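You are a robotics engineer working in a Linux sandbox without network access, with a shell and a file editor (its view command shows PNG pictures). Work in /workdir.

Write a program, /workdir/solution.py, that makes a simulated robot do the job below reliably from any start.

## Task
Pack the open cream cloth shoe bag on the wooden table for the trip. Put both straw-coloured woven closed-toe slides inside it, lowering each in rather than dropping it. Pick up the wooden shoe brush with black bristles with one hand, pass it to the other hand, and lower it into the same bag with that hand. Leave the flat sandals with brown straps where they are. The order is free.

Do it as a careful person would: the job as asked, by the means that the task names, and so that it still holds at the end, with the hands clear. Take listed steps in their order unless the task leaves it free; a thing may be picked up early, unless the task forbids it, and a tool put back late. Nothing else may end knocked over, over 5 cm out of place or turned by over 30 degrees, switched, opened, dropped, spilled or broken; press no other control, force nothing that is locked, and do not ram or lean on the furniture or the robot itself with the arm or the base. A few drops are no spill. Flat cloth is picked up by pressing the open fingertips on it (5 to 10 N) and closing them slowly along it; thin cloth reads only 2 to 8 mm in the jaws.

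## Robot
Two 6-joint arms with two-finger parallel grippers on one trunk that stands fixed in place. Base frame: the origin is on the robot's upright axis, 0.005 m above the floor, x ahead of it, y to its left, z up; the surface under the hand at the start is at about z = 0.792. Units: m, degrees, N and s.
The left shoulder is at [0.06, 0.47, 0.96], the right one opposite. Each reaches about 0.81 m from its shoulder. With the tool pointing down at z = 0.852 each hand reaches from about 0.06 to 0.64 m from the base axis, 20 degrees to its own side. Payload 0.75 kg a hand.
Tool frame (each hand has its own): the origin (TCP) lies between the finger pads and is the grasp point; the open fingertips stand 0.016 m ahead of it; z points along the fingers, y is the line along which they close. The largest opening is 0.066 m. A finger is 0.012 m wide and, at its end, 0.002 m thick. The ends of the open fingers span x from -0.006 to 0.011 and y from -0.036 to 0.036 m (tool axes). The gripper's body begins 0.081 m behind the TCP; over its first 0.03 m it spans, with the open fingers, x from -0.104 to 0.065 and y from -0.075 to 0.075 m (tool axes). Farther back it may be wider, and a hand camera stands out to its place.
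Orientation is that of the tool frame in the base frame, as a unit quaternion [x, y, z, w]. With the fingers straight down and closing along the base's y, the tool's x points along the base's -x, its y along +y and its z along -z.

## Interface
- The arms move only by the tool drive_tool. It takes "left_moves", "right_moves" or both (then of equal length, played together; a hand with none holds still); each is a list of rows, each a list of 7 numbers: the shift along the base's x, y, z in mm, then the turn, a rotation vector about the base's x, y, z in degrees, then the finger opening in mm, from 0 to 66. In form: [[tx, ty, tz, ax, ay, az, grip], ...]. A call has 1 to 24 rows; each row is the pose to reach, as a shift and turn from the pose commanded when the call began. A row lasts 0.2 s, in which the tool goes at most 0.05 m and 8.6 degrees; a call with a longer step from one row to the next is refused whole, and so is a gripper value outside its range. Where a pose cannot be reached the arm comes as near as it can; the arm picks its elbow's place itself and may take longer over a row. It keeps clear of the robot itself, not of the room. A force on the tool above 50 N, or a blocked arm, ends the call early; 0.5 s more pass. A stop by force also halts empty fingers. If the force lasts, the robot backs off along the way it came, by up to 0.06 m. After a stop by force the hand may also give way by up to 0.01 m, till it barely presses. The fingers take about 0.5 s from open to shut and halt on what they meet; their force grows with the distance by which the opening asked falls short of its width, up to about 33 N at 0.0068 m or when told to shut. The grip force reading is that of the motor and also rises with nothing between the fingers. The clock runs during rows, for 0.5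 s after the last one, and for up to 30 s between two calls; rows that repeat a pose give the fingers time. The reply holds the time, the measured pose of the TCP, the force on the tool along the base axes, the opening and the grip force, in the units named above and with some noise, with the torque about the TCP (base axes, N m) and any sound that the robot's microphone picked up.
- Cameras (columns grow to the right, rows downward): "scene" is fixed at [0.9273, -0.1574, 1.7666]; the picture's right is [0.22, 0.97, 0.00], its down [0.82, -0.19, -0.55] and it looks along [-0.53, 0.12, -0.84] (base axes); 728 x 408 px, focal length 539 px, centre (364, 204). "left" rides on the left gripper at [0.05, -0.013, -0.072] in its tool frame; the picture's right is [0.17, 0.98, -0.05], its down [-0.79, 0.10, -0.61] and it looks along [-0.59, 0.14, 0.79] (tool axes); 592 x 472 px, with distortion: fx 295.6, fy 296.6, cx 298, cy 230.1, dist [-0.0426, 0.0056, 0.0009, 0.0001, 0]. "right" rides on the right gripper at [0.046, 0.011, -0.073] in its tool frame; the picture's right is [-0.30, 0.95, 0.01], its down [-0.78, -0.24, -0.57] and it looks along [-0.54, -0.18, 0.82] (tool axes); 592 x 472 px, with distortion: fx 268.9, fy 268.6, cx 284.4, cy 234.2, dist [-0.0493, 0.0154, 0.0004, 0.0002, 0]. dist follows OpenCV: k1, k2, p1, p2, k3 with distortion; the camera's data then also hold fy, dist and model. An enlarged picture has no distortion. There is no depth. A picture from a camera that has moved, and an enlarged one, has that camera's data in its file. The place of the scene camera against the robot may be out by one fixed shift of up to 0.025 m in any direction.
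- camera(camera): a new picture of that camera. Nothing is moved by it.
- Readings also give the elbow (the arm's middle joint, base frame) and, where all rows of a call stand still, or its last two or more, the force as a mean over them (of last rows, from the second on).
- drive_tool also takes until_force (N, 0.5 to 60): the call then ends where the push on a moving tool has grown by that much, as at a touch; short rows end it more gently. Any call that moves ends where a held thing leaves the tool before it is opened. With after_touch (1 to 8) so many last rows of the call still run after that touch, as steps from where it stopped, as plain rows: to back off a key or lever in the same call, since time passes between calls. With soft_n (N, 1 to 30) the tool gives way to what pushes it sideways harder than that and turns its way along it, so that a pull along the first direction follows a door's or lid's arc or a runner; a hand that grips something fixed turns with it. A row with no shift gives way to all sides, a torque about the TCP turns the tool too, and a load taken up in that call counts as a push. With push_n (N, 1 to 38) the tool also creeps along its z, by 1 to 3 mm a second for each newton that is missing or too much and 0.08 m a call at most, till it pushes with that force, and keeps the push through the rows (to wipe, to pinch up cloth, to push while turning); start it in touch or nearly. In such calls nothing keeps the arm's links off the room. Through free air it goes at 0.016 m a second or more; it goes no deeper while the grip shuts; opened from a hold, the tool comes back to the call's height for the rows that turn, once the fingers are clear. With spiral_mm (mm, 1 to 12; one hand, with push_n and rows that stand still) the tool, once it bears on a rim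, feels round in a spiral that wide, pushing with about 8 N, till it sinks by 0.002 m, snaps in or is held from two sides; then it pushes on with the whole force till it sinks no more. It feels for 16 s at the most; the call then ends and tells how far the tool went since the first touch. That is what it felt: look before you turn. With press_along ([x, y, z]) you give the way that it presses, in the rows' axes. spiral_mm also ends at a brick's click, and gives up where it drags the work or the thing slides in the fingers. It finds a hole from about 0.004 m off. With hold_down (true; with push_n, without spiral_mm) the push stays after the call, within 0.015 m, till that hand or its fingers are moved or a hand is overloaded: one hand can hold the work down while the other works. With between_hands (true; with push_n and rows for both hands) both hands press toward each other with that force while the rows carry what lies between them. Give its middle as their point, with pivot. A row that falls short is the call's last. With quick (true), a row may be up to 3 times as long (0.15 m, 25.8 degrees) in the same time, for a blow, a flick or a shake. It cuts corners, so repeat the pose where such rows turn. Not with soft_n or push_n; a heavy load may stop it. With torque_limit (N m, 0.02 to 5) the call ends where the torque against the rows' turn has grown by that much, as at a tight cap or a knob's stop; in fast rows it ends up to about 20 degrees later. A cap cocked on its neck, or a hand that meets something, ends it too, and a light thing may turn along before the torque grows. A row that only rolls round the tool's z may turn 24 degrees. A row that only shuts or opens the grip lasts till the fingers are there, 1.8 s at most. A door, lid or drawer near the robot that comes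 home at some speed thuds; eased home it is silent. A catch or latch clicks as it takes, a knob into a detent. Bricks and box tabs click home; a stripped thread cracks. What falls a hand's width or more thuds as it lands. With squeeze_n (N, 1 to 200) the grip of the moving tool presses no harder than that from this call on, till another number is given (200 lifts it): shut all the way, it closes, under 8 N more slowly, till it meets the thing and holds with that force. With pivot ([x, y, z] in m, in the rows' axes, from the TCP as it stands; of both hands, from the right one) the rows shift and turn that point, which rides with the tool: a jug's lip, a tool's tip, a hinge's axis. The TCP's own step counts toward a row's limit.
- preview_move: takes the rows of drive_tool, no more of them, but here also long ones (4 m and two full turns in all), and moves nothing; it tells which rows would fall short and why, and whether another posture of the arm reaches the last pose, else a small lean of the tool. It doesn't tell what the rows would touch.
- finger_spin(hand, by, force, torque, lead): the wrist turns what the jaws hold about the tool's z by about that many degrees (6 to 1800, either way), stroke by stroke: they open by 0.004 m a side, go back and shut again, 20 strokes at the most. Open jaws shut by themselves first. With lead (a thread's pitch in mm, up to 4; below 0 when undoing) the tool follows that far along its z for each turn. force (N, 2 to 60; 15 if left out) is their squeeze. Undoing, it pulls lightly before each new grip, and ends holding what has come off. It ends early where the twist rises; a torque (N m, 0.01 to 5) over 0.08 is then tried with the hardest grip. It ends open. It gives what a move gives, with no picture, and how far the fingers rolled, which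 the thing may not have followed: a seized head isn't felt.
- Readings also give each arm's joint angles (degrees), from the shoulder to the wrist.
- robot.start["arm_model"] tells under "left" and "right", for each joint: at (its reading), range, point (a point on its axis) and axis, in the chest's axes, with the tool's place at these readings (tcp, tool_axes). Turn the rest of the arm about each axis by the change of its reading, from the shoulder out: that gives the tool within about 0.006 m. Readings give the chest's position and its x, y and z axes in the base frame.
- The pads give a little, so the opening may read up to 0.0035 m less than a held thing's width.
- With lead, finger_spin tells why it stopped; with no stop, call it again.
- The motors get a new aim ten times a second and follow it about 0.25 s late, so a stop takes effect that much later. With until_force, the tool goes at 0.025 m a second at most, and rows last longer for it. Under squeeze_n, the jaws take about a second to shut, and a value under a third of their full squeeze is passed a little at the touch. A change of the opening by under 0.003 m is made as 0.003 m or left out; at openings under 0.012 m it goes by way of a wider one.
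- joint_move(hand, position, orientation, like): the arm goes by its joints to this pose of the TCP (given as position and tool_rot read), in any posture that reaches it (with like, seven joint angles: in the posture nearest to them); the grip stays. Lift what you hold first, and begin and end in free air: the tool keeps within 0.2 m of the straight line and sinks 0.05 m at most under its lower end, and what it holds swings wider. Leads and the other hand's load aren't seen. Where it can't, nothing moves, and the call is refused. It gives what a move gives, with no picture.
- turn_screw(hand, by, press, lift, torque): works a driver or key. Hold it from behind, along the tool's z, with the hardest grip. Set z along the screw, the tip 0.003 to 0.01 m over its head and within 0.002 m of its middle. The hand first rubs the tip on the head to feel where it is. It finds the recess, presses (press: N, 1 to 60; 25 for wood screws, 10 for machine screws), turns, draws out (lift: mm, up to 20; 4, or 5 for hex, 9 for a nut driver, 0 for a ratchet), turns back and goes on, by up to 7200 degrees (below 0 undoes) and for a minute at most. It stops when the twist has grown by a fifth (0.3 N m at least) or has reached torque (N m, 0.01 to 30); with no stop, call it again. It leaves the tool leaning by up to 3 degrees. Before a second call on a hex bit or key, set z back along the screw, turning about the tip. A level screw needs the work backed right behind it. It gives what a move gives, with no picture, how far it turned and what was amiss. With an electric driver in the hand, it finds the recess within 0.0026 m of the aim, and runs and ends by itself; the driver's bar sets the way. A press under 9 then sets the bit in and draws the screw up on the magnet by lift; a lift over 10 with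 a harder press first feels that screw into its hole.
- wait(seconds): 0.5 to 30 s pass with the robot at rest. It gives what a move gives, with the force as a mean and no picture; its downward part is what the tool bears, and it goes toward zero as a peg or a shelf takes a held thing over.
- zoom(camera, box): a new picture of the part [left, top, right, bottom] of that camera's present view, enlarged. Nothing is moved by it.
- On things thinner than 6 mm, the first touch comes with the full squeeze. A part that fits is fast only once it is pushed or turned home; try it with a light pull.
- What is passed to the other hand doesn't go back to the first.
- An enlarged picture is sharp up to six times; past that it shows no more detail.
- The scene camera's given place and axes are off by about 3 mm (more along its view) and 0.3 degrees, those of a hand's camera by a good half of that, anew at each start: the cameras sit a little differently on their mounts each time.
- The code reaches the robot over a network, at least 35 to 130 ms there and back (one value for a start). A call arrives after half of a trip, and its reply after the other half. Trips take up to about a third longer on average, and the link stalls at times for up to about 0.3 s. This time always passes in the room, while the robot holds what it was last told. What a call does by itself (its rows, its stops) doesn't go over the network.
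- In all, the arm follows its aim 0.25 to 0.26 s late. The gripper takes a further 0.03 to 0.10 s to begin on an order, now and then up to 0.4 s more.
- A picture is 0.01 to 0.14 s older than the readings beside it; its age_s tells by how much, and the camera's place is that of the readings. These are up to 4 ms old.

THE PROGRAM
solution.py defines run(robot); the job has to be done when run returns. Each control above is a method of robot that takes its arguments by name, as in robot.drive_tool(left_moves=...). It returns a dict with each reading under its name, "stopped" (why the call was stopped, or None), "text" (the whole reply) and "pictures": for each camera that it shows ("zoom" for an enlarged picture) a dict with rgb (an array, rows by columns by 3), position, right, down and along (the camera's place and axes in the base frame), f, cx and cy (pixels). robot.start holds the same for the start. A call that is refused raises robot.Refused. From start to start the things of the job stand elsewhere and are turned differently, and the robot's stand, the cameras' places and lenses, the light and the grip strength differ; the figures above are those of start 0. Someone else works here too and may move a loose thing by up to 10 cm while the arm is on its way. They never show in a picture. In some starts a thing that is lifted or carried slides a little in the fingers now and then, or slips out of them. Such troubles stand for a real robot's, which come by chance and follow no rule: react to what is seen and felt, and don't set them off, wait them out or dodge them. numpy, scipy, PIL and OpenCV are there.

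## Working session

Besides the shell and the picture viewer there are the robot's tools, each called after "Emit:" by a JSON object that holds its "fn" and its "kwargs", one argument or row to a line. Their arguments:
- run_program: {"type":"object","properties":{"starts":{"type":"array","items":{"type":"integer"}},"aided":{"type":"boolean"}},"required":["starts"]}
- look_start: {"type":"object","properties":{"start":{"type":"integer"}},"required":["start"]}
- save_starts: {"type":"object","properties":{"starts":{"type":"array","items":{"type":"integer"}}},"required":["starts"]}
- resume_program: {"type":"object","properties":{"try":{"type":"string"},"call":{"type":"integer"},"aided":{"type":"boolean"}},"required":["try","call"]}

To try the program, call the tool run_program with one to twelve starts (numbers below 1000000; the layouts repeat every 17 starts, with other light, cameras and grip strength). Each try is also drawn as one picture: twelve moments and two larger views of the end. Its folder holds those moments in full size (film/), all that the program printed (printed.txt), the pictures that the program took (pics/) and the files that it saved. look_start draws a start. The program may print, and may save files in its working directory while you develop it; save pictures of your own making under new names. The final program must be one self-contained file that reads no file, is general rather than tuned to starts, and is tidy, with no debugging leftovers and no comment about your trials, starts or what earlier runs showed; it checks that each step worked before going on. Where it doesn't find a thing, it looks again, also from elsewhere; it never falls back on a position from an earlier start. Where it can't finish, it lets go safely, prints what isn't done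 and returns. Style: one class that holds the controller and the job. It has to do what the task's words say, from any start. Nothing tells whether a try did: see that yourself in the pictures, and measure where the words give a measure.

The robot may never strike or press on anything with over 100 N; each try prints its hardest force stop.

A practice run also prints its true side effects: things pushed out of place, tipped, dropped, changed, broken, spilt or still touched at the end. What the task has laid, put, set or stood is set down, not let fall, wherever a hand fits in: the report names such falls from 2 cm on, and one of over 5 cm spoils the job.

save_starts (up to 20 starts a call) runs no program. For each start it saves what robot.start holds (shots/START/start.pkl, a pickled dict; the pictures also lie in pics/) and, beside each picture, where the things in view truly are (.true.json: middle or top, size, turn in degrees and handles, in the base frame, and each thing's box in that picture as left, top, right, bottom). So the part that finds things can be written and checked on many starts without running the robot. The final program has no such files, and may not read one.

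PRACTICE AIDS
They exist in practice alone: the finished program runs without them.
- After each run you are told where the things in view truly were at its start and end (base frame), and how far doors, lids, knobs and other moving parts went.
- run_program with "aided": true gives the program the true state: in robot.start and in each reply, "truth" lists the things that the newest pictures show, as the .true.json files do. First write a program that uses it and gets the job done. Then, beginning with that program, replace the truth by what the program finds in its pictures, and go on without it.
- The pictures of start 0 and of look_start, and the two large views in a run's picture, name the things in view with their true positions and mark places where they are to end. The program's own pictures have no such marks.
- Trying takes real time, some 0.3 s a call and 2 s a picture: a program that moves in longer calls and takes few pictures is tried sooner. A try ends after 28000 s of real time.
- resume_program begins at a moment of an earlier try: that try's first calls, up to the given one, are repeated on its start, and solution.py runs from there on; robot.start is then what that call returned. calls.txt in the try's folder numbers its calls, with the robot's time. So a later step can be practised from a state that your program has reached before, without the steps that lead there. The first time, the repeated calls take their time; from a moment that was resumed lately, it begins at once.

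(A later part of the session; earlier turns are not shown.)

View /tmp/a.jpg

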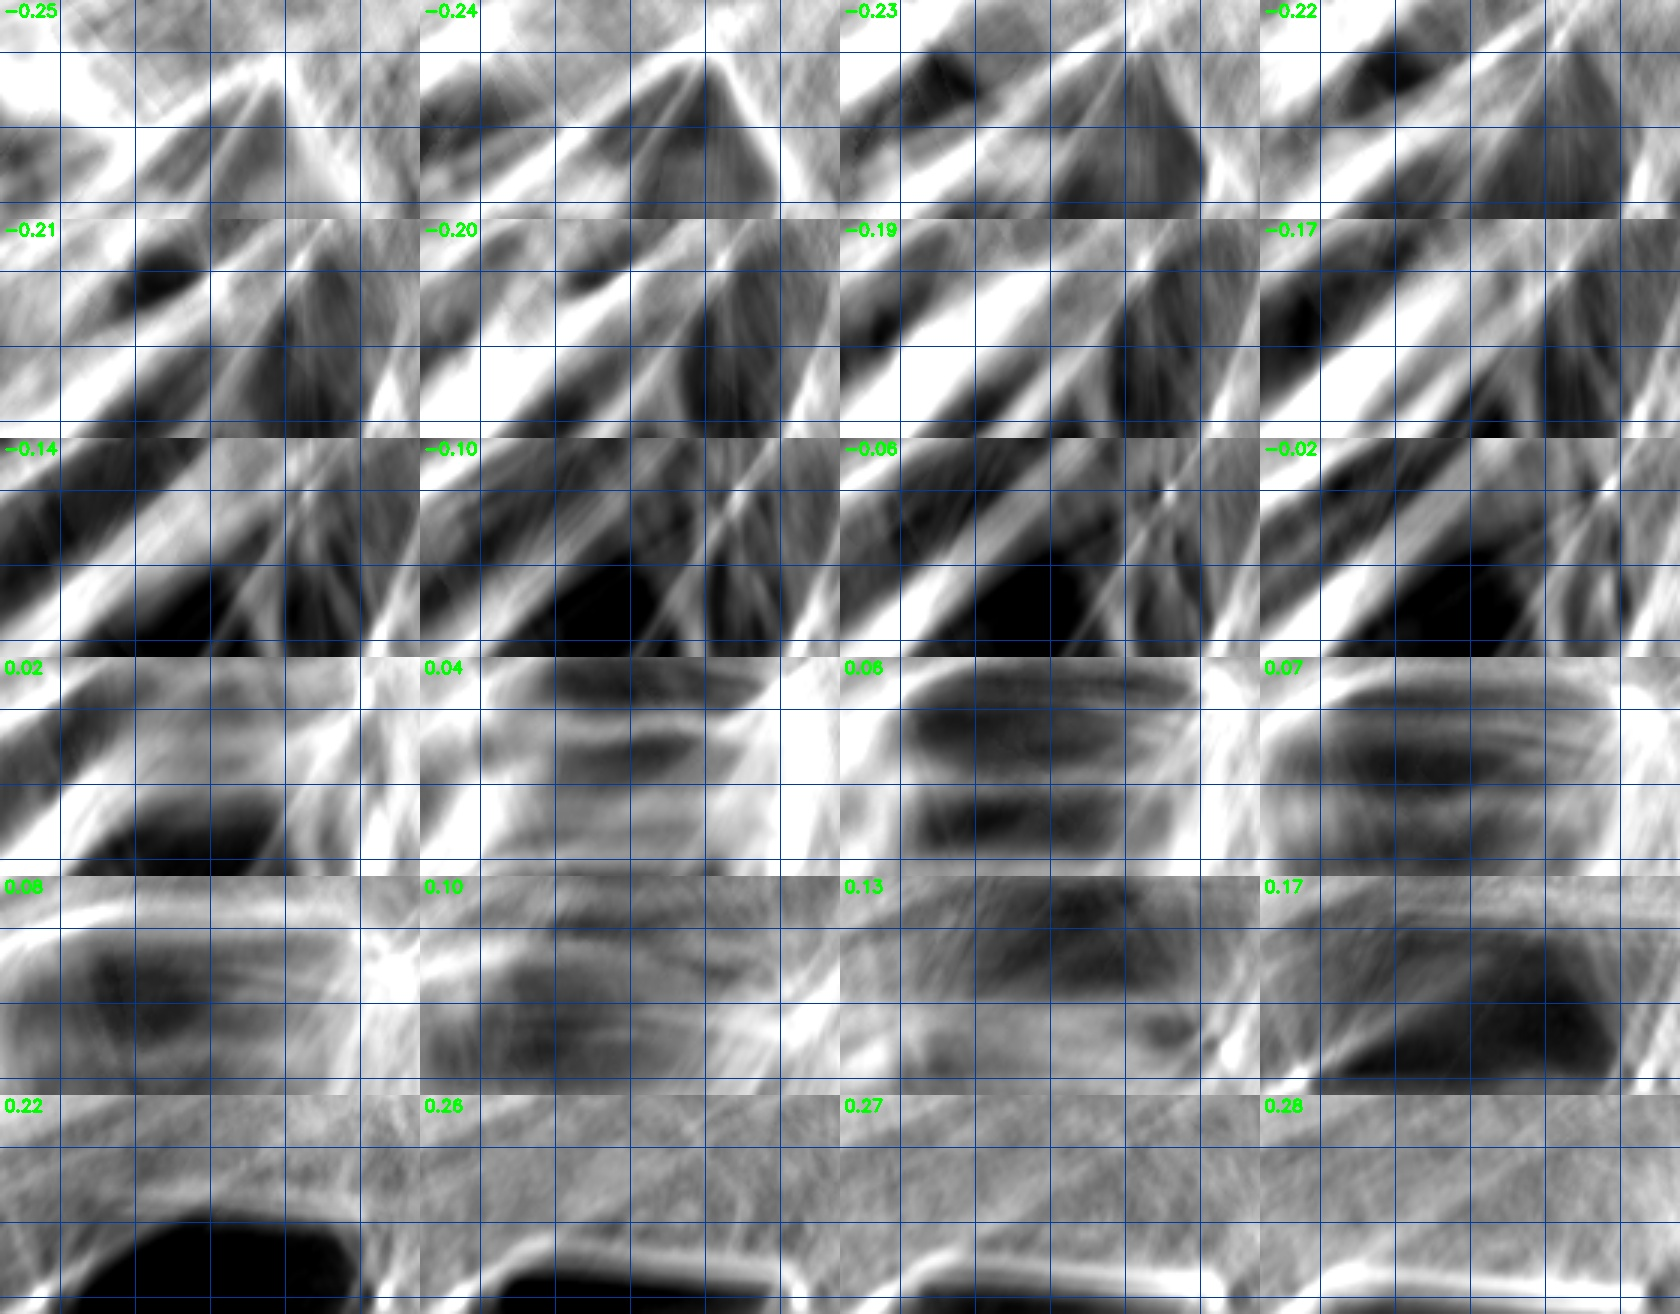

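```bash
cd /workdir && ls . src dev runs && cat src/a_head.py src/b_views.py src/c_fit.py && cat dev/build.sh
```

```text
.:
dev
pics
runs
shots
solution.py
src
start0

dev:
a2.py
a3.py
a4.py
a5.py
a6.py
a7.py
a8.py
build.sh
cal0.py
cal1.py
e1.py
e2.py
e3.py
e4.py
kin.py
lib0.py
mont.py
reg0.py
shape.py
slide.pkl
sol.py
truth.py
vis0.py
vox.pkl

runs:
002_start1
003_start14
004_start1
004_start14
005_start1
005_start14
006_start14
007_start14
008_start3
008_start4
008_start5
008_start7
009_start0
009_start1
009_start10
009_start11
009_start12
009_start13
009_start15
009_start16
009_start2
009_start6
009_start8
009_start9

src:
a_head.py
b_views.py
c_fit.py
"""Pack both woven slides and the shoe brush into the cloth shoe bag.

The table's wood grain ties every hand picture to the scene picture, which gives the table's height and the
hands' true poses. Outline models of the things are then fitted to the pictures. A slide is pinched by a side
wall and lowered in heel first; the brush goes from the left hand to the right and is laid across the heels.
Lengths are in metres and angles in degrees.
"""
from itertools import product
from types import SimpleNamespace

import cv2
import numpy as np
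from scipy.interpolate import PchipInterpolator
from scipy.ndimage import map_coordinates
from scipy.optimize import least_squares
from scipy.spatial.transform import Rotation

UP = np.array([0.0, 0.0, 1.0])
DOWN = Rotation.from_quat([0, 1, 0, 0])
CORNER, FAR_CORNER = np.array([0.05, -0.9]), np.array([1.0, 0.75])  # the part of the table that is mapped
GRAIN_CELL, CELL = 0.0015, 0.005


# ---------------------------------------------------------------- geometry and cameras

def turn(axis, angle):
    return Rotation.from_euler(axis, angle, degrees=True)


def spin(vector):
    return Rotation.from_rotvec(vector, degrees=True)


def wrap(angle):
    return (angle + 180) % 360 - 180


def heading(vector):
    return np.degrees(np.arctan2(vector[1], vector[0]))


def plane(z, cell=CELL):
    """The points of the map's grid at height z."""
    x, y = np.meshgrid(*(np.arange(a, b, cell) for a, b in zip(CORNER, FAR_CORNER)), indexing="ij")
    return np.stack([x, y, np.full_like(x, z)], -1)


def make_view(picture, tcp=None):
    """A picture with its camera. Errors of the camera's pose turn about the TCP, if it rides on a hand."""
    eye = np.array(picture["position"], float)
    axes = Rotation.from_matrix([picture["right"], picture["down"], picture["along"]]).as_matrix()
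    lens = np.array([[picture["f"], 0, picture["cx"]], [0, picture.get("fy", picture["f"]), picture["cy"]], [0, 0, 1]])
    return SimpleNamespace(
        rgb=picture["rgb"], lens=lens, dist=np.array(picture.get("dist", np.zeros(5)), float),
        eye=eye, axes=axes, given=(eye, axes), pivot=eye if tcp is None else tcp, error=np.zeros(6),
        clear=np.ones(picture["rgb"].shape[:2], np.uint8))


def correct(view, error):
    """Move the camera off its given pose by a rotation vector and a shift."""
    rotation = spin(error[:3]).as_matrix()
    view.error = np.array(error)
    view.eye = view.pivot + rotation @ (view.given[0] - view.pivot) + error[3:]
    view.axes = view.given[1] @ rotation.T


def project(view, points):
    local = (points - view.eye) @ view.axes.T
    flat = local[..., :2] / np.maximum(local[..., 2:], 1e-3)
    radius = np.minimum((flat ** 2).sum(-1, keepdims=True), 3)
    return flat * (1 + view.dist[0] * radius + view.dist[1] * radius ** 2) * np.diag(view.lens)[:2] + view.lens[:2, 2]


def sight(view, points):
    """Lines of sight to the points, in the camera's axes."""
    return (points - view.eye) @ view.axes.T


def land(view, lines, z):
    """Where lines of sight meet the height z."""
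    rays = lines @ view.axes
    return view.eye + rays * (z - view.eye[2]) / rays[..., 2:]


def read(view, image, pixels):
    """The image's values at the pixels; NaN outside the picture and behind the fingers."""
    at = [pixels[..., 1], pixels[..., 0]]
    return np.where(map_coordinates(view.clear, at, order=0), map_coordinates(image, at, np.float32, order=1), np.nan)


def fill_hull(mask, pixels, value=1):
    cv2.fillConvexPoly(mask, cv2.convexHull(np.round(pixels).reshape(-1, 2).astype(np.int32)), value)


def hide_fingers(view, tcp, rotation, gap):
    tip = np.array([[x, y, 0.016] for x in (-0.006, 0.011) for y in (0, 0.003)])
    root = np.array([[x, y, -0.075] for x in (-0.02, 0.021) for y in (0, 0.045)])
    finger = np.linspace(tip, root, 8).reshape(-1, 3) + [0, gap / 2, 0]
    for side in (-1, 1):
        fill_hull(view.clear, project(view, tcp + rotation.apply(finger * [1, side, 1])), 0)
    view.clear = cv2.erode(view.clear, np.ones((13, 13), np.uint8))


def colour_logs(view):
    """Lightness, red over green and green over blue, as logarithms."""
    logs = np.log(cv2.GaussianBlur(view.rgb.astype(np.float32), None, 1.0) + 8)
    return logs[..., 1], logs[..., 0] - logs[..., 1], logs[..., 1] - logs[..., 2]


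def table_samples(view, z, ahead):
    """The colours that the view shows on the table, up to so far ahead of the robot."""
    points = plane(z, 0.01)
    pixels = project(view, points[(points[..., 0] > 0.22) & (points[..., 0] < ahead) & (abs(points[..., 1]) < 0.7)])
    samples = np.array([read(view, layer, pixels) for layer in colour_logs(view)]).T
    return samples[samples[:, 0] > np.log(35)]


def grade_colours(view, z, wood):
    """Give the view its colour maps, counted from the table's colour in that camera and at this exposure."""
    samples = table_samples(view, z, 0.85)
    samples = samples[(np.abs(samples[:, 1:] - wood[1:]) < 0.07).all(1)]
    view.wood = np.r_[np.median(samples[:, 0]) if len(samples) > 30 else wood[0], wood[1:]]
    view.light, view.red, view.yellow = (a - np.float32(b) for a, b in zip(colour_logs(view), view.wood))
    view.gold = view.yellow + 0.3 * view.light
    view.bare = ((view.gold < 0.13) & (view.gold > -0.3) & (np.abs(view.red + 0.13 * view.light) < 0.09)
                 & (view.light > -1.0) & (view.light < 0.45))


# ---------------------------------------------------------------- calibration on the wood grain

def grain(view, z):
    """The table's grain as seen from above, evened out in contrast, and where it shows."""
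    pixels = project(view, plane(z, GRAIN_CELL)).astype(np.float32)
    grey = cv2.cvtColor(view.rgb, cv2.COLOR_RGB2GRAY).astype(np.float32)
    grey = cv2.GaussianBlur(grey, None, view.lens[0, 0] * GRAIN_CELL / max(view.eye[2] - z, 0.05) / 3)
    logs = np.log(cv2.remap(grey, pixels, None, cv2.INTER_LINEAR) + 10)
    detail = cv2.GaussianBlur(logs, None, 0.9) - cv2.GaussianBlur(logs, None, 3.5)
    shows = cv2.remap(cv2.medianBlur(view.bare * view.clear, 7), pixels, None, cv2.INTER_NEAREST)
    shows = cv2.erode(shows * (np.abs(detail) < 0.1), np.ones((7, 7), np.uint8)).astype(np.float32)
    detail *= shows
    contrast = np.sqrt(cv2.GaussianBlur(detail ** 2, None, 8) / (cv2.GaussianBlur(shows, None, 8) + 1e-3))
    return np.array([detail / (contrast + 0.003), shows])


def match_grain(view, scene, z, search):
    """Pairs of lines of sight, of the view and of the scene camera, to the same spots of grain."""
    half, span = 20, int(search / GRAIN_CELL)
    pattern, shows = grain(view, z)
    reference = np.pad(scene.grain[0] / np.maximum(scene.grain[1], 1) ** 0.8, half + span)
    pattern = np.pad(pattern, half)
    cover = cv2.blur(shows, (2 * half + 1,) * 2, borderType=cv2.BORDER_CONSTANT)
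    step = max(6, int(np.sqrt((cover > 0.55).sum() / 250)))
    pairs = []
    for i, j in np.argwhere(cover[::step, ::step] > 0.55) * step:
        patch = pattern[i:i + 2 * half + 1, j:j + 2 * half + 1]
        window = reference[i:i + 2 * (half + span) + 1, j:j + 2 * (half + span) + 1]
        score = cv2.matchTemplate(window, patch, cv2.TM_CCORR) / ((patch ** 2).sum() + 50)
        a, b = np.unravel_index(score.argmax(), score.shape)
        if score[a, b] > 0.25 and 0 < min(a, b) and max(a, b) < 2 * span:
            peak = np.array([score[a - 1:a + 2, b], score[a, b - 1:b + 2]])
            fine = (peak[:, 0] - peak[:, 2]) / (2 * (peak[:, 0] + peak[:, 2] - 2 * peak[:, 1]) - 1e-9)
            pairs.append([[i, j], fine + [i + a - span, j + b - span]])
    pairs = np.reshape(pairs, (-1, 2, 2))
    if len(pairs) >= 8:
        agree = cv2.findHomography(pairs[:, 0], pairs[:, 1], cv2.RANSAC, min(2.5, 1 + span / 20))[1]
        pairs = pairs[agree.ravel() > 0]
    spots = np.concatenate([pairs * GRAIN_CELL + CORNER, np.full((len(pairs), 2, 1), z)], -1)
    return sight(view, spots[:, 0]), sight(scene, spots[:, 1])


def mismatch(view, scene, z):
    """How far the view and the scene camera disagree on their common spots, in millimetres, outliers damped."""
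    gaps = (land(view, view.ties[0], z) - land(scene, view.ties[1], z))[:, :2].ravel() * 1000
    return gaps / (1 + gaps ** 2) ** 0.3 / 2


def register(view, scene, z, doubt, search):
    """Correct a hand's view by the grain, given the doubt in its turn and place. Tells whether that worked."""
    expected, doubt = view.error, np.repeat(doubt, 3)

    def residuals(x):
        correct(view, expected + x * doubt)
        return np.r_[mismatch(view, scene, z), x]

    x = np.zeros(6)
    for reach in (search, 0.009):
        view.ties = match_grain(view, scene, z, reach)
        if len(view.ties[0]) < 12:
            break
        x = least_squares(residuals, x, max_nfev=30).x
        correct(view, expected + x * doubt)
    worked = len(view.ties[0]) >= 30 and np.abs(x).max() < 3.5 and np.abs(mismatch(view, scene, z)).mean() < 0.35
    if not worked:
        correct(view, expected)
    return worked


def calibrate(views, scene, z):
    """Settle the scene camera and the registered views against each other. Returns the table's height."""
    doubt = np.repeat([[0.25, 0.02]] + [[4, 0.003]] * len(views), 3, axis=1)

    def residuals(x):
        for view, error in zip([scene] + views, x[1:].reshape(-1, 6) * doubt):
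            correct(view, error)
        return np.concatenate([x[1:]] + [mismatch(view, scene, z + x[0] / 100) for view in views])

    x = least_squares(residuals, np.zeros(1 + doubt.size), max_nfev=25).x
    residuals(x)
    z += x[0] / 100
    scene.grain = sum(grain(view, z) for view in [scene] + views)
    return z


# ---------------------------------------------------------------- outline models and their fit

def make_thing(mesh, place, yaw, size):
    """A thing's state is its foot's middle (3), its yaw and pitch (2) and its length, width and height (3)."""
    return SimpleNamespace(mesh=mesh, state=np.r_[place, yaw, 0, size], score=0.0)


def frame(state):
    return turn("ZY", state[3:5])


def placed(state, points):
    """Points of a unit model in the base frame."""
    return (np.asarray(points) * state[5:]) @ frame(state).as_matrix().T + state[:3]


def silhouette(view, thing):
    mask = np.zeros_like(view.clear)
    pixels = project(view, placed(thing.state, thing.mesh))
    for i in range(len(pixels) - 1):
        fill_hull(mask, pixels[i:i + 2])
    return mask, pixels


def find_edges(view, thing, look, search):
    """For model points on the thing's outline: the outward direction, the edge found along it, and its strength."""
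    mask, pixels = silhouette(view, thing)
    points, pixels = thing.mesh.reshape(-1, 3), pixels.reshape(-1, 2)
    soft = cv2.GaussianBlur(mask.astype(np.float32), None, 2)
    depth = np.nan_to_num(read(view, soft, pixels), nan=1)
    order = np.argsort(depth)[:np.count_nonzero(depth < 0.72)]
    order = order[np.unique(pixels[order] // 4, axis=0, return_index=True)[1]]
    points, pixels = points[order], pixels[order]
    outward = -np.stack([read(view, slope, pixels) for slope in np.gradient(soft)[::-1]], -1)
    outward /= np.linalg.norm(outward, axis=1, keepdims=True) + 1e-9
    span = search * view.lens[0, 0] / np.maximum(sight(view, placed(thing.state, points))[:, 2:], 0.05)
    steps = np.linspace(-1, 1, 33)
    line = pixels[:, None] + (np.maximum(span, 4) * steps)[..., None] * outward[:, None]
    stride = np.clip(span / 8, 1, 2.5)[..., None] * outward[:, None]
    drop = sum(read(view, look, line - k * stride) - read(view, look, line + k * stride) for k in (0.7, 1.5, 3)) / 3
    seen = np.isfinite(drop[:, 10:-10]).all(1)
    best = (np.nan_to_num(drop) * (1 - 0.5 * steps ** 2)).argmax(1)
    rows = np.arange(len(best))
    return points[seen], outward[seen], line[rows, best][seen], np.nan_to_num(drop[rows, best])[seen]


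def edge_gaps(view, state, edges):
    """How far the outline lies outside the edges found, in metres."""
    points, outward, found, _ = edges
    points = placed(state, points)
    return ((project(view, points) - found) * outward).sum(1) * sight(view, points)[:, 2] / view.lens[0, 0]


def fit(thing, views, look, doubt, searches=(0.025, 0.015, 0.008, 0.005)):
    """The thing moved onto its edges in the views. Its score is the share of its outline that lies on an edge."""
    doubt, first = np.array(doubt, float), thing.state
    thing = SimpleNamespace(**vars(thing))
    looks, x = [look(view) for view in views], np.zeros(len(doubt))
    for search in searches:
        edges = [find_edges(view, thing, image, search) for view, image in zip(views, looks)]
        weight = np.clip(np.concatenate([e[3] for e in edges]) / 0.06 - 0.5, 0, 1)

        def gaps(x):
            return np.concatenate([edge_gaps(v, first + x * doubt, e) for v, e in zip(views, edges)]) * 4 / search

        def residuals(x):
            apart = gaps(x)
            return np.r_[weight * apart / (1 + apart ** 2) ** 0.33, x]

        x = least_squares(residuals, x, max_nfev=12).x
        thing.state = first + x * doubt
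    thing.score = (weight * (np.abs(gaps(x)) < 2)).sum() / max(len(weight), 25)
    return thing


def straw(view):
    return np.clip(view.gold + 0.1 * np.clip(view.light, -1, 1), -0.15, 0.45)


cd /workdir; cat src/*.py > solution.py; cp solution.py dev/sol.py
```

```bash
cd /workdir && cat dev/lib0.py dev/cal1.py dev/shape.py dev/a7.py dev/kin.py dev/mont.py dev/truth.py
```

```text
import numpy as np, pickle, time
from scipy.spatial.transform import Rotation as Ro
DOWN=Ro.from_quat([0,1,0,0])
def Rz(a): return Ro.from_euler('z',a,degrees=True)
class B:
    def __init__(s,robot):
        s.r=robot; s.last=robot.start; s.log=[]
        s.p={h:np.array(s.last[h+'_position']) for h in('left','right')}
        s.R={h:Ro.from_quat(s.last[h+'_tool_rot']) for h in('left','right')}
        s.g={h:s.last[h+'_finger_gap']*1000 for h in('left','right')}
        s.T={}
        s.note(s.last)
    def note(s,o,tag=''):
        for t in o.get('truth',[]) or []: s.T[t['name']]=t
        s.log.append((tag,o))
    def show(s,h,tag=''):
        o=s.last
        e=(np.array(o[h+'_position'])-s.p[h])*1000
        er=(Ro.from_quat(o[h+'_tool_rot'])*s.R[h].inv()).as_rotvec(degrees=True)
        print(tag,h,'t',o['time_s'],'p',o[h+'_position'],'err',e.round(1),er.round(1),'F',o[h+'_contact_force'],'gap',o[h+'_finger_gap'],o[h+'_grasp_force'],(o['stopped'] or '')[:90],[ (k,o[k]) for k in o if 'sound' in k])
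    def go(s,h,p=None,R=None,g=None,v=0.04,w=8,hold=0,tag='',**kw):
        p=s.p[h] if p is None else np.array(p,float); R=s.R[h] if R is None else R; g=s.g[h] if g is None else g
        d=p-s.p[h]; rv=(R*s.R[h].inv()).as_rotvec(degrees=True)
        n=max(1,int(np.ceil(max(np.linalg.norm(d)/v,np.linalg.norm(rv)/w))))
        k=0
        while k<n:
            m=min(24-hold,n-k)
            rows=[[*(d*1000*(i+1)/n),*(rv*(i+1)/n),g] for i in range(m)]
            rows=[[float(x) for x in r] for r in rows+[rows[-1]]*hold]
            s.last=s.r.drive_tool(**{h+'_moves':rows},**kw); s.note(s.last,tag); k+=m
            if s.last['stopped']: break
        s.p[h],s.R[h],s.g[h]=p,R,g
        s.show(h,tag)
        if s.last['stopped']:
            pass
            s.p[h]=np.array(s.last[h+'_position']); s.R[h]=Ro.from_quat(s.last[h+'_tool_rot'])
        return s.last
    def cam(s,c,tag=''):
        o=s.r.camera(camera=c); s.note(o,tag); return o
    def zoom(s,X,r=0.2):
        p=s.r.start['pictures']['scene']; M=np.array([p['right'],p['down'],p['along']]); c=M@(np.array(X)-p['position'])
        u=p['f']*c[:2]/c[2]+[p['cx'],p['cy']]; a=p['f']*r/c[2]
        box=[int(max(0,u[0]-a)),int(max(0,u[1]-a*.7)),int(min(728,u[0]+a)),int(min(408,u[1]+a*.7))]
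        o=s.r.zoom(camera='scene',box=box); s.note(o,'zoom'); return o
    def save(s): pickle.dump(s.log,open('log.pkl','wb'))
    def to(s,h,p,R=None,**k):
        "move with the present lag taken into account"
        e=s.p[h]-np.array(s.last[h+'_position'])
        return s.go(h,np.array(p)+e,R,**k)
    def tr(s,n):
        t=s.T[n]; print('   TRUE',n,t['centre'],t.get('yaw'),t.get('tilt'),t.get('foot_top_z'))
def tilt(az,a): return Ro.from_rotvec(Rz(az).apply([0,-1,0])*a,degrees=True)
def lean(h,p,R,lim=0.585):
    S=np.array([0.06,0.47 if h=='left' else -0.47,0.96]); d=np.array(p)-S; az=np.degrees(np.arctan2(d[1],d[0]))
    for a in range(0,80):
        Q=tilt(az,a)*R
        if np.linalg.norm(d-0.2*Q.apply([0,0,1]))<lim: break
    return Q
def azim(h,p): return np.degrees(np.arctan2(p[1]-(0.47 if h=='left' else -0.47),p[0]-0.06))
import pickle,glob,os,time,sys
from sol import *
def load(d):
    L=pickle.load(open(f'{d}/log.pkl','rb')); out=[]; T={}; rd=None
    for tag,o in L:
        for t in o.get('truth',[]): T[t['name']]=t
        if 'time_s' in o: rd=o
        for n,p in o['pictures'].items():
            if n in('left','right'):
                tcp=np.array(rd[n+'_position']); v=make_view(p,tcp); v.rot=Rotation.from_quat(rd[n+'_tool_rot']); hide_fingers(v,tcp,v.rot,rd[n+'_finger_gap'])
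            else: v=make_view(p)
            v.name=n; v.tag=tag; v.T=dict(T); out.append(v)
    return out
if __name__=='__main__':
  for d in sorted(glob.glob('/workdir/runs/00[89]_*')):
    vs=load(d); zt=vs[0].T['shoe brush']['foot_top_z'][0]; t0=time.time()
    z=min(vs[1].pivot[2],vs[2].pivot[2])-0.3+np.random.choice([-.02,.02])
    W={n:np.median(np.concatenate([table_samples(v,z,.5) for v in vs if v.name==n and v.tag in('','survey','scene')]),0) for n in('scene','left','right')}; W['zoom']=W['scene']
    for v in vs: grade_colours(v,z,W[v.name])
    sc=[v for v in vs if v.name=='scene'][-1]; sc.grain=grain(sc,z)
    hv=[v for v in vs if v.name in('left','right')]; good=[]
    for v in hv*2:
        if v.tag in('','survey') and not any(v is g for g in good) and register(v,sc,z,(4,0.04),0.07): good.append(v); sc.grain+=grain(v,z); v.ok=True
    z=calibrate(good,sc,z); z1=z; t1=time.time()-t0; s=''
    for v in hv:
        if v.tag not in('','survey'):
            g=[w for w in good if w.name==v.name][0]; S=np.array([.06,.47 if v.name=='left' else -.47,0])
            correct(v,np.r_[turn('z',heading(v.pivot-S)-heading(g.pivot-S)).apply(g.error[:3]),0,0,0])
            ok=register(v,sc,z,(1.2,0.004),0.025); s+=f' {v.tag[:1]}{len(v.ties[0])}'+('' if ok else '!')
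            if ok: good.append(v); sc.grain+=grain(v,z)
            v.ok=ok
    z=calibrate(good,sc,z)
    for v in vs:
        if v.name in('scene','zoom'): correct(v,sc.error)
    print(os.path.basename(d),'dz',round((z1-zt)*1000,1),round((z-zt)*1000,1),[len(v.ties[0]) for v in hv if v.tag in('','survey')],s,'shift rms',(np.array([v.error[3:] for v in good]).std(0)*1000).round(1),round(t1,1))
    for v in vs:
        for k in('light','red','yellow','gold','bare','grain'): v.__dict__.pop(k,None)
    pickle.dump((vs,z),open(d+'/cal.pkl','wb'))
from cal1 import *
from mont import mont
def loadcal(d):
    vs,z=pickle.load(open(d+'/cal.pkl','rb'))
    for v in vs: grade_colours(v,z,v.wood)
    return vs,z
def draw(v,things,im=None):
    im=v.rgb[...,::-1].copy() if im is None else im
    for t in things: cv2.drawContours(im,cv2.findContours(silhouette(v,t)[0],cv2.RETR_LIST,cv2.CHAIN_APPROX_NONE)[0],-1,(255,0,0),1)
    return im
U=np.array([-.5,-.48,-.44,-.38,-.25,-.12,-.05,-.02,.1,.22,.33,.42,.48,.5])
w=np.array([.15,.38,.56,.64,.66,.7,.75,.78,.96,.97,.76,.48,.22,.06])/2
P0=np.array([0*w,w,[.22,.22,.22,.22,.2,.16,.12,.1,.08,.08,.08,.1,.12,.14],[.3,.3,.3,.33,.55,.78,.88,1,.88,.7,.55,.45,.33,.25]]).T
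def mesh(P,e=(.55,.1)):
    u=-0.5*np.cos(np.linspace(0,np.pi,49)); c,w,b,h=PchipInterpolator(U,P)(u).T[...,None]
    t=np.linspace(0,np.pi,21); p=np.interp(u,[-.3,-.02],[e[1],e[0]])[:,None]
    y=np.sign(np.cos(t))*np.abs(np.cos(t).round(6))**p; z=np.sin(t)
    return np.stack(np.broadcast_arrays(u[:,None],c+w*y,b+(h-b)*z),-1)
if __name__=='__main__':
    D=[]
    for d in sorted(glob.glob('/workdir/runs/00[89]_*')):
        vs,z=loadcal(d)
        for n,sg in(('left woven slide',1),('right woven slide',-1)):
            t=[v for v in vs if v.name=='scene'][-1].T[n]
            V=[v for v in vs if (v.tag.endswith(n) or v.tag=='survey') and getattr(v,'ok',v.name=='zoom') and n in v.T and np.allclose(v.T[n]['centre'],t['centre'],atol=.003)]
            V=[SimpleNamespace(rgb=v.rgb,lens=v.lens,dist=v.dist,eye=v.eye,axes=v.axes,clear=v.clear,S=straw(v).astype(np.float16),tag=v.tag) for v in V]
            th=make_thing(None,[*t['centre'][:2],z],t['yaw'],t['size']); D.append([th,sg,V,th.state.copy()])
    P=P0.copy(); e=np.array([.7,.15]); look=lambda v:v.S.astype(np.float32)
    for it,s in enumerate((.015,.012,.008,.006,.005,.005)):
        M=mesh(P,e); E=[]
        for k in D:
            k[0].mesh=M*[1,k[1],1]; k[0]=fit(k[0],k[2],look,[.003,.003,0,1,0,0,0,0],[s]) if it else k[0]
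            for v in k[2]:
                ed=find_edges(v,k[0],look(v),s); F=k[0].mesh.reshape(-1,3)
                if len(ed[0]): E.append((k,v,ed,((ed[0][:,None]-F)**2).sum(-1).argmin(1)))
        def res(x):
            Q=x[:-2].reshape(P.shape); F=mesh(Q,x[-2:]).reshape(-1,3)
            r=np.concatenate([edge_gaps(v,k[0].state,(F[i]*[1,k[1],1],)+ed[1:])*(ed[3]>.06) for k,v,ed,i in E])*4/s
            return np.r_[r/(1+r*r)**.33,(Q-P0).ravel()*30,np.diff(Q-P0,2,axis=0).ravel()*60]
        x=least_squares(res,np.r_[P.ravel(),e],max_nfev=4).x; P=x[:-2].reshape(P.shape); e=x[-2:]
        print(it,res(x).std()*s/4,e,np.mean([k[0].score for k in D]))
    print(np.c_[U,P].round(3)); pickle.dump((P,e),open('slide.pkl','wb'))
    dd=np.array([np.r_[turn('z',-k[3][3]).apply(k[0].state[:3]-k[3][:3])[:2]*1000*[1,k[1]],(k[0].state[3]-k[3][3])*k[1]] for k in D]); print(dd.mean(0),dd.std(0))
    cv2.imwrite('/tmp/a.jpg',mont([draw(v,[k[0]])[:400,:600] for k in D[8:32:5] for v in k[2][-3:]][:12],4,0.75))
from shape import *
def bagframe(t,z):
    c=np.array(t['corners']); yaw=heading(c[1]-c[0]+c[2]-c[3]); s=z/0.8
    return np.r_[t['centre'][:2],z],yaw,s
if __name__=='__main__':
  ims=[]
  for d in sorted(glob.glob('/workdir/runs/009_*')):
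    vs,z=pickle.load(open(d+'/cal.pkl','rb')); o,yaw,s=bagframe(vs[0].T['shoe bag'],z)
    v=[v for v in vs if v.tag=='bag'][1]
    a,b=np.meshgrid(np.arange(-.32,.32,.001),np.arange(-.16,.16,.001))
    u=project(v,turn('z',yaw).apply(np.c_[a.ravel(),-b.ravel(),0*a.ravel()+0.08]*s).reshape(*a.shape,3)+o).astype(np.float32)
    im=cv2.remap(v.rgb[...,::-1].copy(),u,None,cv2.INTER_CUBIC); im=(255*(im/255)**1.8).astype(np.uint8)
    for x in range(20,640,100): cv2.line(im,(x,0),(x,320),(255,0,0),1)
    for x in range(60,320,100): cv2.line(im,(0,x),(640,x),(255,0,0),1)
    ims.append(im)
  cv2.imwrite('/tmp/a.jpg',mont(ims,3,0.9))
import numpy as np
from scipy.spatial.transform import Rotation as Ro
class Kin:
    J=[0,1,3,4,5,6]
    def __init__(s,start,h):
        m=start['arm_model'][h]; o=np.array(start['chest position']); A=np.array(start['chest axes'])
        s.at=np.radians(m['at'])[s.J]; s.pt=np.array(m['point'])[s.J]@A+o; ax=np.array(m['axis'])[s.J]@A
        s.ax=ax/np.linalg.norm(ax,axis=1)[:,None]; s.tcp=np.array(m['tcp'])@A+o
        s.R=Ro.from_matrix((np.array(m['tool_axes'])@A).T).as_matrix(); s.rng=np.radians(m['range'])[s.J]
    def fk(s,q):
        R=np.eye(3); t=np.zeros(3); P=[];A=[]
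        Rs=Ro.from_rotvec(s.ax*(q-s.at)[:,None]).as_matrix()
        for p,a,r in zip(s.pt,s.ax,Rs):
            P.append(R@p+t); A.append(R@a); t=t+R@(p-r@p); R=R@r
        x=R@s.tcp+t; A=np.array(A)
        return x,R@s.R,np.vstack([np.cross(A,x-np.array(P)).T,A.T])
    def ik(s,p,R,q):
        q=q.copy()
        for i in range(40):
            x,M,J=s.fk(q); e=np.r_[p-x,Ro.from_matrix(R@M.T).as_rotvec()]
            if np.abs(e).max()<1e-5: break
            d=np.linalg.solve(J.T@J+1e-5*np.eye(6),J.T@e); q+=d*min(1,0.3/np.abs(d).max())
        return q
import cv2, numpy as np, sys
def mont(ims, cols, scale=1.0, labels=None):
    out=[]
    h=max(i.shape[0] for i in ims); w=max(i.shape[1] for i in ims)
    for k,i in enumerate(ims):
        c=np.zeros((h,w,3),np.uint8); c[:i.shape[0],:i.shape[1]]=i
        if scale!=1: c=cv2.resize(c,None,fx=scale,fy=scale,interpolation=cv2.INTER_AREA)
        if labels: cv2.putText(c,str(labels[k]),(4,16),0,0.55,(0,255,0),2)
        out.append(c)
    while len(out)%cols: out.append(np.zeros_like(out[0]))
    return np.vstack([np.hstack(out[i:i+cols]) for i in range(0,len(out),cols)])
if __name__=='__main__':
    o,cols,scale=sys.argv[1],int(sys.argv[2]),float(sys.argv[3])
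    fs=sys.argv[4:]
    cv2.imwrite(o,mont([cv2.imread(f) for f in fs],cols,scale,[f.replace('pics/','').replace('.png','').replace('runs/','').replace('shots/','')[-30:] for f in fs]))
import json,glob,pickle
def truth(s):
    T={}
    for f in glob.glob(f'/workdir/shots/{s}/pics/*.true.json'):
        for t in json.load(open(f))['things']: T[t['name']]=t
    return T
if __name__=='__main__':
  for s in range(20):
    T=truth(s); st=pickle.load(open(f'shots/{s}/start.pkl','rb'))
    print(s, st['left_position'], st['right_position'], 'cam', st['pictures']['scene']['position'], st['pictures']['scene']['f'])
    for n in ['left woven slide','right woven slide','shoe brush']:
        t=T.get(n)
        if t: print('   ',n[:6],t['centre'],t['size'],t['yaw'],t['foot_top_z'][0], end='')
    t=T['shoe bag']; print('\n    bag',t['centre'],[c[:2] for c in t['corners']],t['top_z'])
```

```bash
cd /workdir; cat dev/e4.py; ls runs/009_start0 runs/009_start0/pics | head -70; nproc; free -g
```

```text
def run(robot):
    b=B(robot); b.show=lambda h,tag='': None
    yw={'left':0,'right':0}
    def view(h,p,yaw,t,tag,g=66):
        a=azim(h,p); yaw=a+np.clip((yaw-a+180)%360-180,-165,165)
        if abs(yaw-yw[h])>120:
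            m=(b.p[h]+p)/2; m[2]=max(b.p[h][2],p[2]); b.go(h,m,lean(h,m,Rz((yaw+yw[h])/2)*DOWN),g=g)
        yw[h]=yaw
        b.go(h,p,lean(h,p,Rz(yaw)*tilt(0,t)*DOWN),g=g,hold=1)
        if tag: b.cam(h,tag)
    try:
        z=b.T['shoe brush']['foot_top_z'][0]; bag=np.array(b.T['shoe bag']['centre']); y0=bag[1]
        view('left',[0.40,0.22,z+0.27],-10,5,'survey')
        view('right',[bag[0]-0.17,y0-0.08,z+0.30],12,15,'bag')
        view('right',[bag[0]-0.09,y0-0.08,z+0.28],175,0,'bag')
        view('right',[0.22,-0.25,z+0.32],12,0,'survey')
        view('left',[0.22,0.2,z+0.32],-10,0,'survey')
        b.cam('scene','scene')
        for n in('left woven slide','right woven slide','shoe brush'):
            b.zoom(b.T[n]['centre']); b.log[-1]=('zoom '+n,b.log[-1][1])
        for n in('left woven slide','right woven slide'):
            t=b.T[n]; c=np.array(t['centre']); h='right' if c[1]<0 else 'left'
            for dx,dz in((-0.11,0.2),(-0.03,0.1)):
                t=b.T[n]; c=np.array(t['centre']); g=c+Rz(t['yaw']).apply([dx,0.028*(1 if n[0]=='l' else -1)*(dz<.15),0])
                view(h,[g[0],g[1],z+dz],t['yaw'],0,'hover '+n,g=66 if dz>.15 else 46)
            view(h,[0.22,0.3 if h=='left' else -0.3,z+0.3],0,0,'')
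        n='shoe brush'; h='left'
        for dx,dz,tl in((-0.07,0.17,0),(-0.08,0.08,38)):
            t=b.T[n]; c=np.array(t['centre']); yaw=(t['yaw']+70)%180-70
            g=c+Rz(yaw).apply([dx,0,0]); view(h,[g[0],g[1],z+dz],yaw,tl,'hover '+n)
    finally: b.save()
runs/009_start0:
cal.pkl
calls.txt
film
film.png
log.pkl
pics
printed.txt
solution.py

runs/009_start0/pics:
000_left.json
000_left.png
000_right.json
000_right.png
000_scene.json
000_scene.png
002_left.json
002_left.png
004_right.json
004_right.png
008_right.json
008_right.png
012_right.json
012_right.png
015_left.json
015_left.png
016_scene.json
016_scene.png
017_zoom.json
017_zoom.png
018_zoom.json
018_zoom.png
019_zoom.json
019_zoom.png
021_right.json
021_right.png
023_right.json
023_right.png
029_left.json
029_left.png
031_left.json
031_left.png
037_left.json
037_left.png
039_left.json
039_left.png
2
               total        used        free      shared  buff/cache   available
Mem:               3           0           3           0           0           3
Swap:              0           0           0
```

View /workdir/start0/pics/000_scene.png

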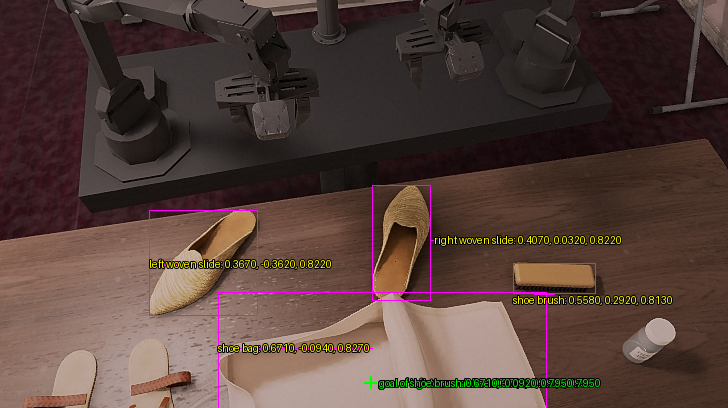

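```bash
cd /workdir && python dev/mont.py /tmp/a.jpg 3 0.9 runs/009_start0/pics/004_right.png runs/009_start0/pics/008_right.png runs/009_start0/pics/002_left.png runs/009_start2/pics/004_right.png runs/009_start2/pics/008_right.png runs/009_start2/pics/012_right.png
```

```text
(no output)
```

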